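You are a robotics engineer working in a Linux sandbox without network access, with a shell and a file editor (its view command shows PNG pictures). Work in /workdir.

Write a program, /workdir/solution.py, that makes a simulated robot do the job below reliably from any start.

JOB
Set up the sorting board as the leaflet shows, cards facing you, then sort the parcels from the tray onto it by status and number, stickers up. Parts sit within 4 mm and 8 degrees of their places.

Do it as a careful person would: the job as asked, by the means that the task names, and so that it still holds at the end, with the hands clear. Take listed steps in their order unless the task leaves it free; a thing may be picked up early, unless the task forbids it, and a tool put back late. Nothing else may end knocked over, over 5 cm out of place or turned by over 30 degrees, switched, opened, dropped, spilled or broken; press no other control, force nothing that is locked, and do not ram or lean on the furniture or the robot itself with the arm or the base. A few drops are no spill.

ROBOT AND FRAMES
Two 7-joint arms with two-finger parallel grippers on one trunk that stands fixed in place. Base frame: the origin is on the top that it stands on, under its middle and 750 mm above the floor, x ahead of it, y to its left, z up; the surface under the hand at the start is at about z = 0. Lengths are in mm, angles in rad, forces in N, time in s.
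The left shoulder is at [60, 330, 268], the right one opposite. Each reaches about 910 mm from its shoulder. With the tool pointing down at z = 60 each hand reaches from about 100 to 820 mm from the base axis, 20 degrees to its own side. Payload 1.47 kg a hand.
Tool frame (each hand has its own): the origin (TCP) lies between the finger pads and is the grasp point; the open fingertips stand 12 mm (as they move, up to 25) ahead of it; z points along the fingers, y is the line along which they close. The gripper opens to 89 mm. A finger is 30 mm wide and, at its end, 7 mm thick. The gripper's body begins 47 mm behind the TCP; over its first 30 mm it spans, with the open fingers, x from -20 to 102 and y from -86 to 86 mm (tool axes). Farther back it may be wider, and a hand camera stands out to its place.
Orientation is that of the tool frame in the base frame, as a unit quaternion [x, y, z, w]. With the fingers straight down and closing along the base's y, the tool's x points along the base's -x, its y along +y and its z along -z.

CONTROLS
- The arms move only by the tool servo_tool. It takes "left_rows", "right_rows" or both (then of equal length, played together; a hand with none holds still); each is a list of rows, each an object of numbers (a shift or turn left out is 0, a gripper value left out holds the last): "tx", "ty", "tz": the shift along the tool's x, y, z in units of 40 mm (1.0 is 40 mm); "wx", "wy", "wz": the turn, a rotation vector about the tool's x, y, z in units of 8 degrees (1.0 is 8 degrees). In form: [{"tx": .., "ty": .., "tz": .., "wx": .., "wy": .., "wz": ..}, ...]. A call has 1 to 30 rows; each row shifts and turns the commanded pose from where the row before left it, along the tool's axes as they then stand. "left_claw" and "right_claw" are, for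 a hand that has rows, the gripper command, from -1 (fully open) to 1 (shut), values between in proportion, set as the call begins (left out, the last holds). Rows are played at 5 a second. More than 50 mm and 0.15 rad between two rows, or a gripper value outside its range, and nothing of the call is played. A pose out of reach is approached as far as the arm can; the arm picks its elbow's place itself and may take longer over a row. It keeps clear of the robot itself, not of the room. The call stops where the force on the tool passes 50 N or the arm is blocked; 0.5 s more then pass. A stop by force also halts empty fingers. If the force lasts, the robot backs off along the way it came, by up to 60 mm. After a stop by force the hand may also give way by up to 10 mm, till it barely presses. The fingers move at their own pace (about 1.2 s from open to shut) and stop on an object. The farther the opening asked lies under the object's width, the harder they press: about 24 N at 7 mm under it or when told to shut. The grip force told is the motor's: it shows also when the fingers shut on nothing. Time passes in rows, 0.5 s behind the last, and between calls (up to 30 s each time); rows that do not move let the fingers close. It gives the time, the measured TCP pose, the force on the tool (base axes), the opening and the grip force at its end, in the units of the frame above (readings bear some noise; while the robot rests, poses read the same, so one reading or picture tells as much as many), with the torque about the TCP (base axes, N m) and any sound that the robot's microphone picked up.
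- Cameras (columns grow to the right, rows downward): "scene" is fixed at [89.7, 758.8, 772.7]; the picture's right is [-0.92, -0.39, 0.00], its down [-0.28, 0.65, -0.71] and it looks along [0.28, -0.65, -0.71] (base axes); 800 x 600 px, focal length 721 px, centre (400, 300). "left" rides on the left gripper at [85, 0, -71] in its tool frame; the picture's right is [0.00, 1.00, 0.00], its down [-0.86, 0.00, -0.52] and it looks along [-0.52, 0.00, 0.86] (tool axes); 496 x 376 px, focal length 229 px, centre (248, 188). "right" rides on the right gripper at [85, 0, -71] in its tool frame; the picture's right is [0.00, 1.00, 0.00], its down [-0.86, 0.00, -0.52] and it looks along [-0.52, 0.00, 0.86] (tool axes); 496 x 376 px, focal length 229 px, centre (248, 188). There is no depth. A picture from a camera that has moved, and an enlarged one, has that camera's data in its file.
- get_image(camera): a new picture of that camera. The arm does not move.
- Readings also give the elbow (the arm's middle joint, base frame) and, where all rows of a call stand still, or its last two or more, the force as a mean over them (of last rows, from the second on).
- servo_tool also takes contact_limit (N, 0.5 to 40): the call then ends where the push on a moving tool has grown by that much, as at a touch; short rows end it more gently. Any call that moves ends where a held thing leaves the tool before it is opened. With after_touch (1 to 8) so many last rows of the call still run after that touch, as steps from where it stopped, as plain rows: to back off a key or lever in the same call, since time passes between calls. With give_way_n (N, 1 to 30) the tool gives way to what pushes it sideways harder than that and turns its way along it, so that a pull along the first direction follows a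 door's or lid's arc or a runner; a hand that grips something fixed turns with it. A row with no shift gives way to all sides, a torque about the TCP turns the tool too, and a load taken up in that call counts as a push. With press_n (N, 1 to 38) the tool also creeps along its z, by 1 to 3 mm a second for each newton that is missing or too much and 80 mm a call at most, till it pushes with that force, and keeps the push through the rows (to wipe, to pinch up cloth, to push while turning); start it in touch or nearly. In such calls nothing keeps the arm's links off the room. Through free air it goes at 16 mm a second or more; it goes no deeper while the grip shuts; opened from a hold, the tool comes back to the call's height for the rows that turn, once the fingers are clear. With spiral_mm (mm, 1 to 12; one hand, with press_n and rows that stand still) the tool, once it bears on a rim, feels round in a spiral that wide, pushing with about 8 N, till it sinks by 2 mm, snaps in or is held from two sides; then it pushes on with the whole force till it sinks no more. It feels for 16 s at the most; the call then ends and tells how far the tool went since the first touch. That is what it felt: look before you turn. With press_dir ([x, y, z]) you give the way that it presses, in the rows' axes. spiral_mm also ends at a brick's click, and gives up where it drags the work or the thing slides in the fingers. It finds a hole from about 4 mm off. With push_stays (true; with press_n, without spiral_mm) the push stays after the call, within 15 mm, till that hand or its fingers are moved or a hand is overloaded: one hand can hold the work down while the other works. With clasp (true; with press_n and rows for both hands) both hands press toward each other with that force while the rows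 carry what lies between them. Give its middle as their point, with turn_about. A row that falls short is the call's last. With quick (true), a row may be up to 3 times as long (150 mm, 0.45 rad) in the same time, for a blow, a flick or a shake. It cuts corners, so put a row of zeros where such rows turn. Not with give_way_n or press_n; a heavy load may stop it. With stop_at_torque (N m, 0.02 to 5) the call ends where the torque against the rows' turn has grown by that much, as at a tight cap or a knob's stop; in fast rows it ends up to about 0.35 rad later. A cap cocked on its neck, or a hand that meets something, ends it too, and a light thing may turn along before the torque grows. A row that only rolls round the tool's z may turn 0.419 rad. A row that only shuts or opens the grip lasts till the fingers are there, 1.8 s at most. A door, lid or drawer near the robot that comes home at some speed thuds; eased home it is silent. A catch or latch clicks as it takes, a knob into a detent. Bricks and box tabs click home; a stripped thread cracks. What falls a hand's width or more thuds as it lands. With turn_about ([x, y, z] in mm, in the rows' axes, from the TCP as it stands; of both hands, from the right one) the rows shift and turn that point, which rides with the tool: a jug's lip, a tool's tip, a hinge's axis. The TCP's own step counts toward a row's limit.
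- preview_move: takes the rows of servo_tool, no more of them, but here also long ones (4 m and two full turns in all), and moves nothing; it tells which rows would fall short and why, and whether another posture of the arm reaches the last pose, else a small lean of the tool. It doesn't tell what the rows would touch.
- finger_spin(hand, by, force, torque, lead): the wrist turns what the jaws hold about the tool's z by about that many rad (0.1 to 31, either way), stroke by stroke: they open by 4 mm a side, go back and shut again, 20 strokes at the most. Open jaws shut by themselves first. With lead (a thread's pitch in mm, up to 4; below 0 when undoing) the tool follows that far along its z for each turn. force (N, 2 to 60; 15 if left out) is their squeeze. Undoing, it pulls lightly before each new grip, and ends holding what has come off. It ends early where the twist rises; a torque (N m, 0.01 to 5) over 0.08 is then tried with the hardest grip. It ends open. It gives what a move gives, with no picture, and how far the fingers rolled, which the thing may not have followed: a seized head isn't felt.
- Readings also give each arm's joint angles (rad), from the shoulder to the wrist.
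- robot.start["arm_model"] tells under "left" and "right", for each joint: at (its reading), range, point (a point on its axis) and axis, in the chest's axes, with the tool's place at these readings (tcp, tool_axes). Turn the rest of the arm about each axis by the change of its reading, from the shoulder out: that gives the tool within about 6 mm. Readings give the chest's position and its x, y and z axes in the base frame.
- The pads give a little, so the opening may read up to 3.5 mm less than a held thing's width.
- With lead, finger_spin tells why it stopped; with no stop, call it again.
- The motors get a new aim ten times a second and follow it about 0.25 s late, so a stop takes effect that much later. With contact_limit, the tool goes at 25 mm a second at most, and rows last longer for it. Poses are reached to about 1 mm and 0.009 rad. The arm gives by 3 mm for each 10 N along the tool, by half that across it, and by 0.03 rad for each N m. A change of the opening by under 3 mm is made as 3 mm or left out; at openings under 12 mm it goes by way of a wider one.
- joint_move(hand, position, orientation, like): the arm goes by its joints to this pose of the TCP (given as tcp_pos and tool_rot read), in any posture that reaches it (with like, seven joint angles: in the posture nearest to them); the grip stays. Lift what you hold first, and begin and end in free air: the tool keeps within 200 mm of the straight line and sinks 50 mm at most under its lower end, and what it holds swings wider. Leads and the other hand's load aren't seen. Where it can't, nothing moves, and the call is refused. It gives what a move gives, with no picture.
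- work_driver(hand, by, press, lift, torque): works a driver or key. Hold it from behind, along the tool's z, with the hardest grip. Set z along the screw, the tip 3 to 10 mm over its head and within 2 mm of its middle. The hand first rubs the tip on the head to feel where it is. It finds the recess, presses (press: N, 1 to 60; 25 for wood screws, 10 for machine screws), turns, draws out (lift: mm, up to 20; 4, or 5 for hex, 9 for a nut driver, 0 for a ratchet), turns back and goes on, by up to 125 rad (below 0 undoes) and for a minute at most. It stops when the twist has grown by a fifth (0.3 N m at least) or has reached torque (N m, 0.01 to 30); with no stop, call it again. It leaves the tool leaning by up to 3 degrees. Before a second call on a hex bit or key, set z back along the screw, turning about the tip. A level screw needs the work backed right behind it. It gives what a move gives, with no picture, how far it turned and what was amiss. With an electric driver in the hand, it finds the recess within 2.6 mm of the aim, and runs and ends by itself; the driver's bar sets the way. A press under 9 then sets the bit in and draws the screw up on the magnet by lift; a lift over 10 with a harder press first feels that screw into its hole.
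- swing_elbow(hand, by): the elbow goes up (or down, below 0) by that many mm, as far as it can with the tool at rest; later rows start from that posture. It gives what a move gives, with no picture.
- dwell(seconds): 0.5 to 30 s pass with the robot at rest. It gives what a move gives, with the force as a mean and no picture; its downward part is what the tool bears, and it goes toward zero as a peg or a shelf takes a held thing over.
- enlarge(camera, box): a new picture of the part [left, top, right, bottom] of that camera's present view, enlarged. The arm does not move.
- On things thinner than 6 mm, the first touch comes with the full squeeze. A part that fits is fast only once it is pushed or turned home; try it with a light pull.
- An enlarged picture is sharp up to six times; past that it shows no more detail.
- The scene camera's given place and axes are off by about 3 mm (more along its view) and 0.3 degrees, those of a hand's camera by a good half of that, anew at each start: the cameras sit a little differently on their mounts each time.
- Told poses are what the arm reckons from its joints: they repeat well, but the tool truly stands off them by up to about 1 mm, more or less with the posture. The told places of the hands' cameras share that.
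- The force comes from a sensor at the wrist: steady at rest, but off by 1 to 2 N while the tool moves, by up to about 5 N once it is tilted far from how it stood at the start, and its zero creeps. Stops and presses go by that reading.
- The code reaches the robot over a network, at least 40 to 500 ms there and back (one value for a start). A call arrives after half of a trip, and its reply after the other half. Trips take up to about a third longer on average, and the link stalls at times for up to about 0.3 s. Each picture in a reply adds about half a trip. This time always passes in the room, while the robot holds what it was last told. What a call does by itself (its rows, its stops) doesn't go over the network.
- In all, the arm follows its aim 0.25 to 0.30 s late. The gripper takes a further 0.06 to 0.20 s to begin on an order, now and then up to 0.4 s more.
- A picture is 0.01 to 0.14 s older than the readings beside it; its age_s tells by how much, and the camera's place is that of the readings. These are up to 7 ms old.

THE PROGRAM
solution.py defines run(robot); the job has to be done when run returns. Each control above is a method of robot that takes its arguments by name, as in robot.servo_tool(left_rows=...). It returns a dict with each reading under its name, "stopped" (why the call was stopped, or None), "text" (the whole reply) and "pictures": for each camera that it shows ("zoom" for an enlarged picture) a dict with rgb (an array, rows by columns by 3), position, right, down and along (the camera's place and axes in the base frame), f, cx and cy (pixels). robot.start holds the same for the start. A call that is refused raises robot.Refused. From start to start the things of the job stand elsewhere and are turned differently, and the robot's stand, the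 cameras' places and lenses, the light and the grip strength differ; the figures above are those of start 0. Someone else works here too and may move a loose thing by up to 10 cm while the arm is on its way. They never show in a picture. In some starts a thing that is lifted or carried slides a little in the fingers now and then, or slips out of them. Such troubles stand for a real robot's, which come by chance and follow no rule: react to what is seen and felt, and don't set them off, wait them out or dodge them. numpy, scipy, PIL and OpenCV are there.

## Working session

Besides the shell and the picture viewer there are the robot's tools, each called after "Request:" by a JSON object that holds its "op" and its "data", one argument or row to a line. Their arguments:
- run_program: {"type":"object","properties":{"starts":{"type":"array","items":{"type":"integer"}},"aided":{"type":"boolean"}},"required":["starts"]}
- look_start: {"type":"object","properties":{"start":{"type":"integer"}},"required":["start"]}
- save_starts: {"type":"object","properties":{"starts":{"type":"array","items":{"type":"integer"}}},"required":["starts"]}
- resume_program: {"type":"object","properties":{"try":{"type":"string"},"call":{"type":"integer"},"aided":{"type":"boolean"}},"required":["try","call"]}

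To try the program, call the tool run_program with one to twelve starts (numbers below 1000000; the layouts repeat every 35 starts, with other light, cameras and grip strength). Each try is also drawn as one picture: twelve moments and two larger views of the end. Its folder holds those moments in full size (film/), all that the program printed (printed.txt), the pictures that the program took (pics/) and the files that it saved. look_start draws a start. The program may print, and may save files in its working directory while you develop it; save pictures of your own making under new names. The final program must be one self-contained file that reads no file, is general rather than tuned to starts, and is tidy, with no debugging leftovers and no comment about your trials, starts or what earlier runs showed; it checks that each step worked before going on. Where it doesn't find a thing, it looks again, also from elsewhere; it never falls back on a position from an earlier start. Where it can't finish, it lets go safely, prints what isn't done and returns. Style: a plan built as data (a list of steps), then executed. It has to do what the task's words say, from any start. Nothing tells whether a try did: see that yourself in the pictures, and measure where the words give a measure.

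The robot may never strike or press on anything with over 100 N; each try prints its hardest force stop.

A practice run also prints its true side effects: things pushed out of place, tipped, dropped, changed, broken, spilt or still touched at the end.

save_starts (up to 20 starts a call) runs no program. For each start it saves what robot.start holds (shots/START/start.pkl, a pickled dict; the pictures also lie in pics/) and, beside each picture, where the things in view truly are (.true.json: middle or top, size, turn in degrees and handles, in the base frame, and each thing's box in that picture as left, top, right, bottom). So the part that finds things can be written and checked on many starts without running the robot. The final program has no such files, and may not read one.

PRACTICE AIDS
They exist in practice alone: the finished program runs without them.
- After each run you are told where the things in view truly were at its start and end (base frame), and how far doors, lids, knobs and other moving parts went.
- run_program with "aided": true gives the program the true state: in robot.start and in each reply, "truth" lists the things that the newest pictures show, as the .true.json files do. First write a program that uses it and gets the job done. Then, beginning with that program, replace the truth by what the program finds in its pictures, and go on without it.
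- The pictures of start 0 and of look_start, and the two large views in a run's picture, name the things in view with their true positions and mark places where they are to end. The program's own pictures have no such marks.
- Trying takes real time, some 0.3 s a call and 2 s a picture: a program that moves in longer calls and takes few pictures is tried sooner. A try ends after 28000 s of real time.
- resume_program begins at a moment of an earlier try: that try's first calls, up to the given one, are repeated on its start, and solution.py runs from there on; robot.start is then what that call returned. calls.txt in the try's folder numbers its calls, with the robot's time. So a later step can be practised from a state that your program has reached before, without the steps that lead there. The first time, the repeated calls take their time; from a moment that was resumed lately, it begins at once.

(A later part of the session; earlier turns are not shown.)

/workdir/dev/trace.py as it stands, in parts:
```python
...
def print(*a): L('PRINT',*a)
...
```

```bash
cd /workdir; ls runs/060_start291 runs/060_start291/film; python3 - <<'E'
import glob,cv2,numpy as np
t=[]
for d in sorted(glob.glob('/workdir/runs/060_start*')):
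    f=sorted(glob.glob(d+'/film/*.png')+glob.glob(d+'/film/*.jpg'))
    im=cv2.imread(f[-1]); print(f[-1],im.shape)
    im=cv2.resize(im,(640,480),interpolation=cv2.INTER_AREA)
    cv2.putText(im,d.split('start')[-1],(5,28),0,1,(0,255,255),2); t.append(im)
cv2.imwrite('/workdir/dev/last_060.png',np.vstack([np.hstack(t[i:i+3]) for i in range(0,12,3)]))
E
for d in runs/060_start*; do echo "== $d"; cat $d/printed.txt; done
```

```text
runs/060_start291:
calls.txt
film
film.png
pics
printed.txt
solution.py

runs/060_start291/film:
00_0s.png
01_33s.png
02_71s.png
03_117s.png
04_168s.png
05_240s.png
06_375s.png
07_523s.png
08_684s.png
09_800s.png
10_937s.png
11_1090s.png
/workdir/runs/060_start246/film/11_1220s.png (400, 640, 3)
/workdir/runs/060_start249/film/11_991s.png (400, 640, 3)
/workdir/runs/060_start252/film/11_972s.png (400, 640, 3)
/workdir/runs/060_start255/film/11_974s.png (400, 640, 3)
/workdir/runs/060_start257/film/11_1334s.png (400, 640, 3)
/workdir/runs/060_start260/film/11_1023s.png (400, 640, 3)
/workdir/runs/060_start263/film/11_1136s.png (400, 640, 3)
/workdir/runs/060_start266/film/11_1159s.png (400, 640, 3)
/workdir/runs/060_start269/film/11_998s.png (400, 640, 3)
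/workdir/runs/060_start272/film/11_1120s.png (400, 640, 3)
/workdir/runs/060_start277/film/11_1052s.png (400, 640, 3)
/workdir/runs/060_start291/film/11_1090s.png (400, 640, 3)
== runs/060_start246
divider 1: stopped in row 5 (right hand): the held thing left the tool; the commanded pose is now the measured one
divider 1: stopped in row 5 (right hand): the held thing left the tool; the commanded pose is now the measured one
divider 3: stopped in row 9 (right hand): the held thing left the tool; the commanded pose is now the measured one
yellow parcel 3: stopped in row 7 (left hand): the held thing left the tool; the commanded pose is now the measured one
yellow parcel 3: the fingers met something
Done.
== runs/060_start249
red parcel 2: stopped in row 5 (left hand): the held thing left the tool; the commanded pose is now the measured one
Done.
== runs/060_start252
Done.
== runs/060_start255
blue parcel 2: the blue parcel 2 has left the fingers
Done.
== runs/060_start257
green parcel 3: it doesn't sit in its place
Done.
== runs/060_start260
divider 2: stopped in row 5 (right hand): the held thing left the tool; the commanded pose is now the measured one
divider 3: stopped in row 12 (right hand): the held thing left the tool; the commanded pose is now the measured one
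Done.
== runs/060_start263
divider 3: stopped in row 5 (right hand): the held thing left the tool; the commanded pose is now the measured one
green parcel 1: stopped in row 5 (left hand): the held thing left the tool; the commanded pose is now the measured one
Done.
== runs/060_start266
yellow card: stopped in row 5 (right hand): the held thing left the tool; the commanded pose is now the measured one
red card: stopped in row 5 (right hand): the held thing left the tool; the commanded pose is now the measured one
red card: it had fallen over
blue parcel 1: the blue parcel 1 isn't where it was
Done.
== runs/060_start269
Done.
== runs/060_start272
yellow parcel 3: stopped in row 13 (left hand): the held thing left the tool; the commanded pose is now the measured one
yellow parcel 3: the yellow parcel 3 lay where it couldn't be gripped
Done.
== runs/060_start277
blue parcel 3: the blue parcel 3 isn't where it was
Done.
== runs/060_start291
Done.
```

View /workdir/dev/last_060.png

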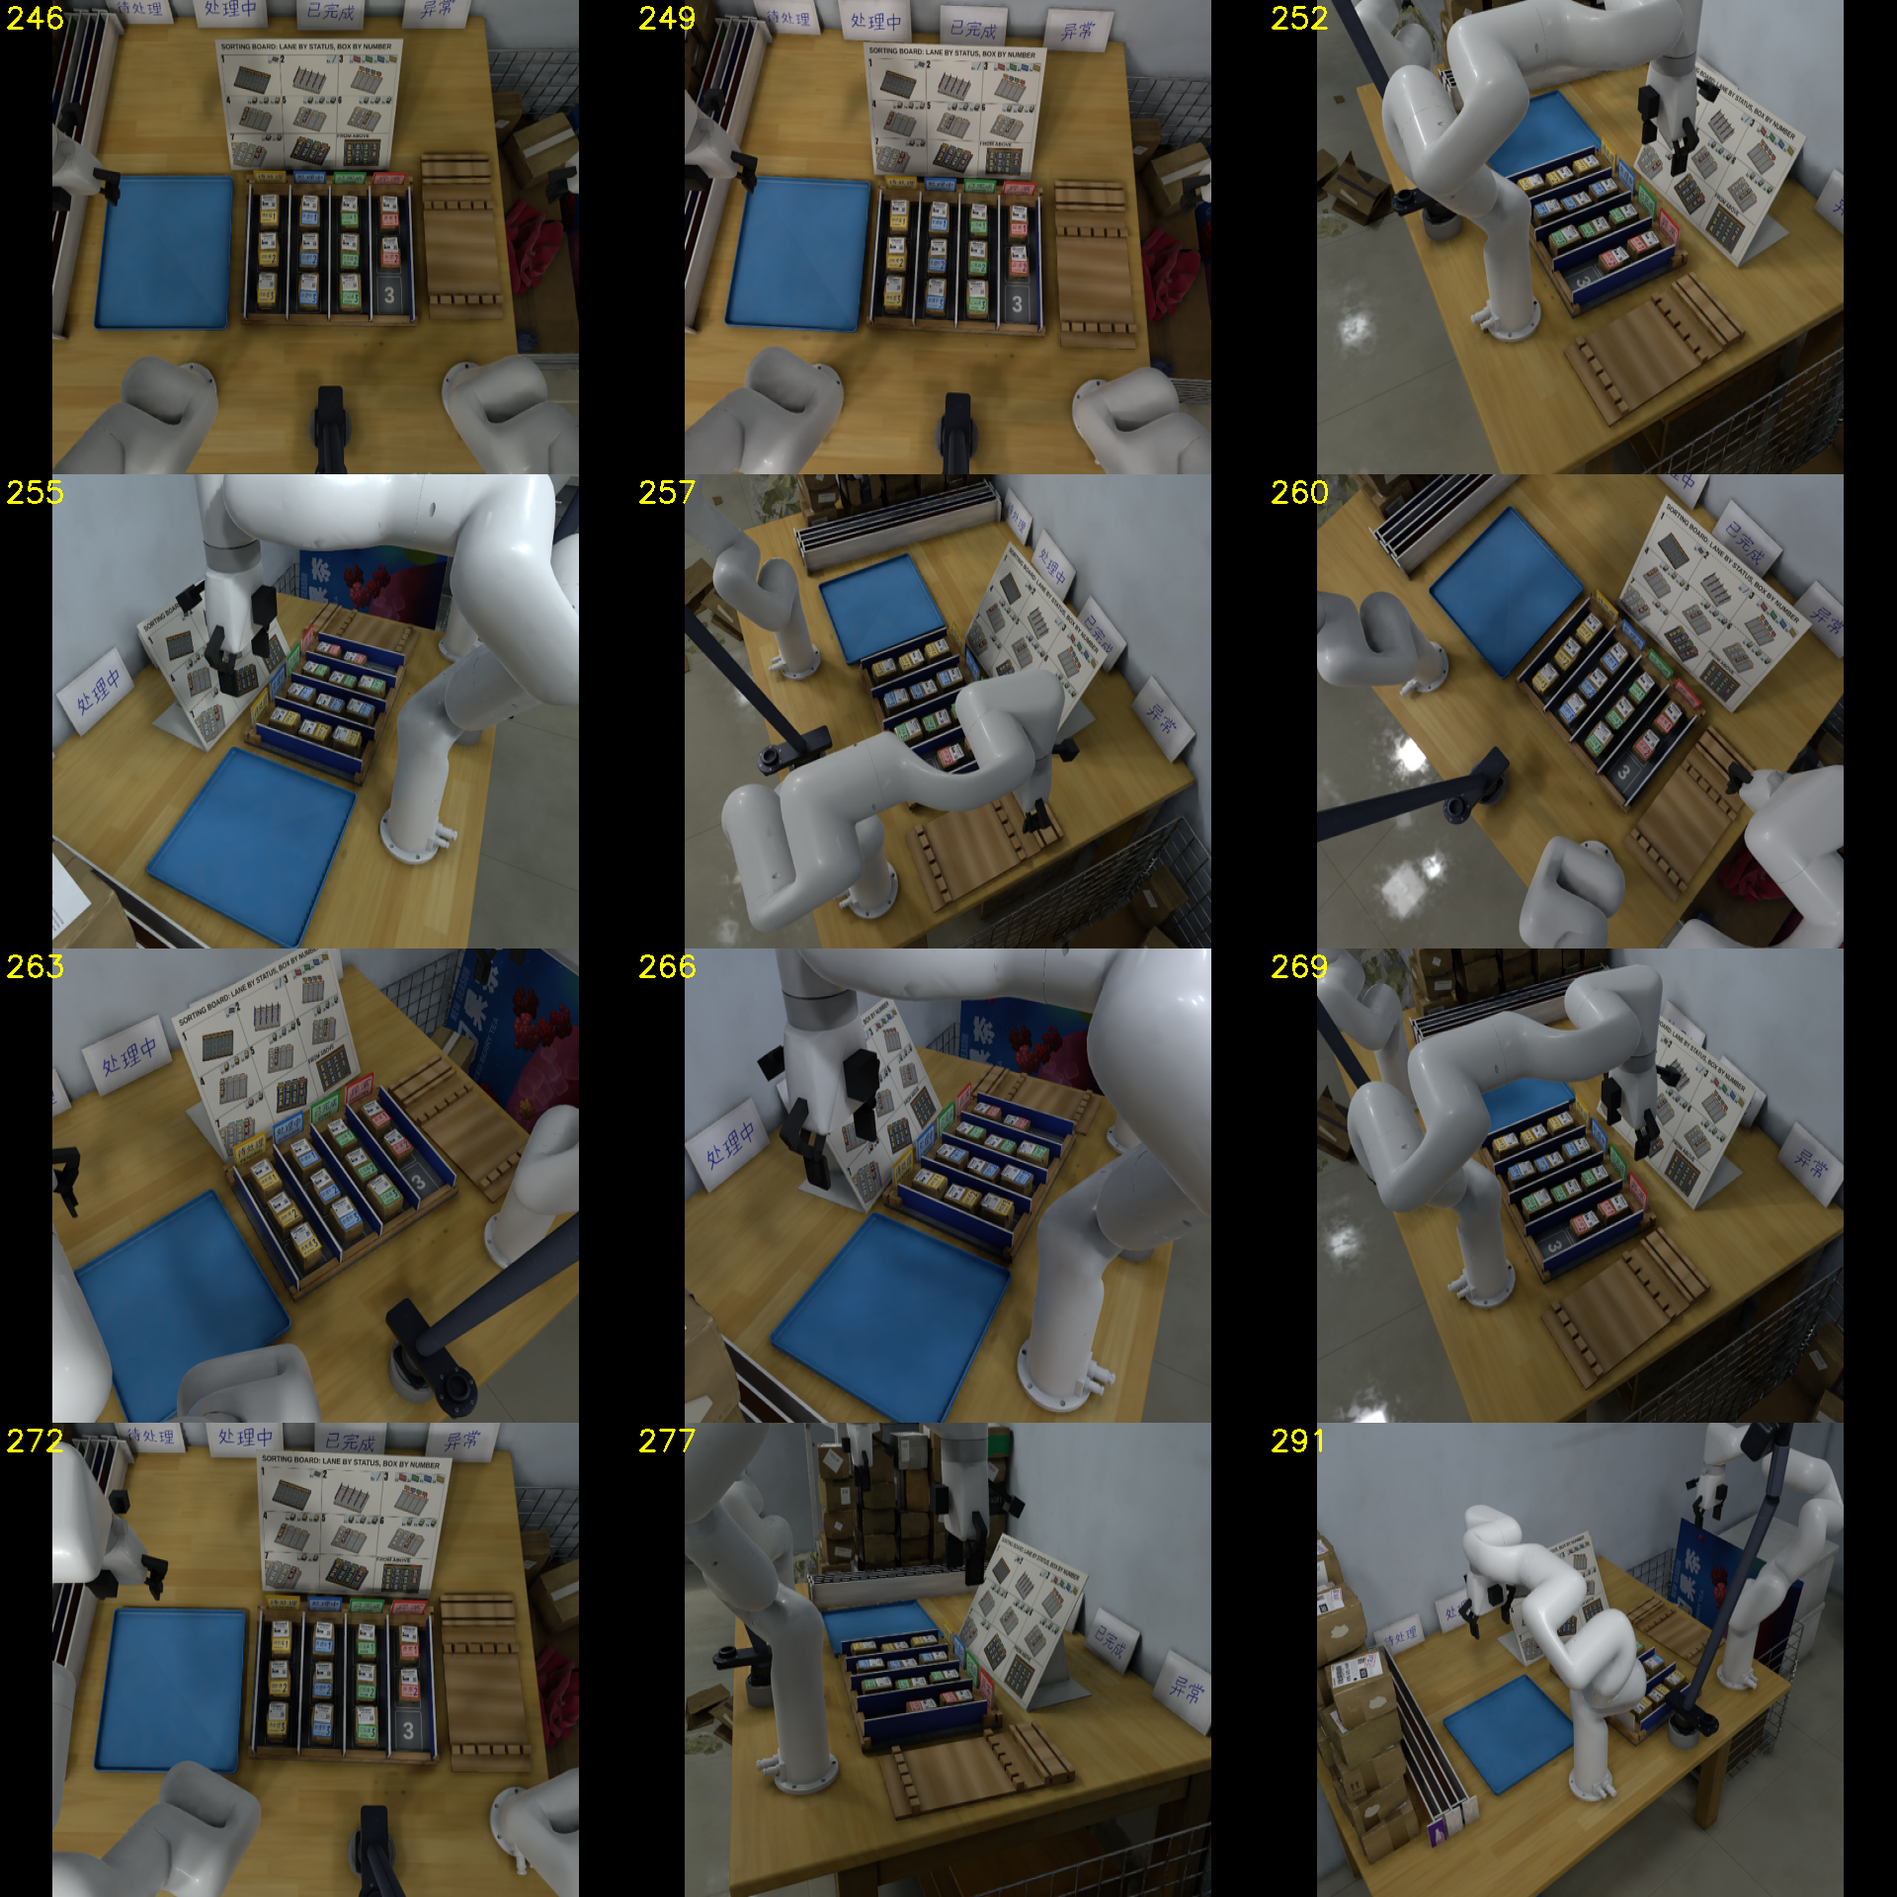

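View /workdir/runs/060_start291/film.png

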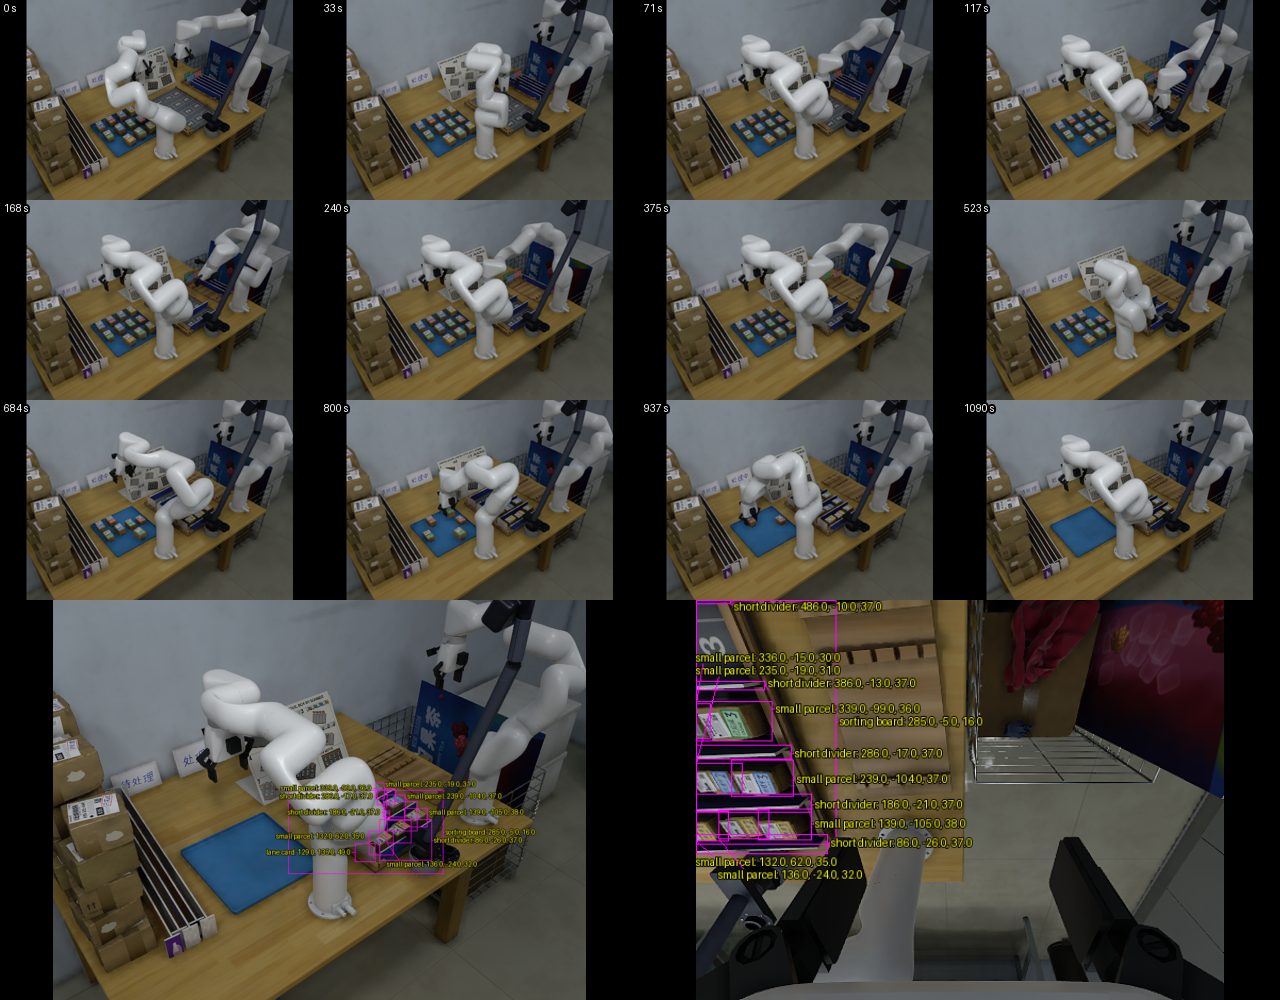

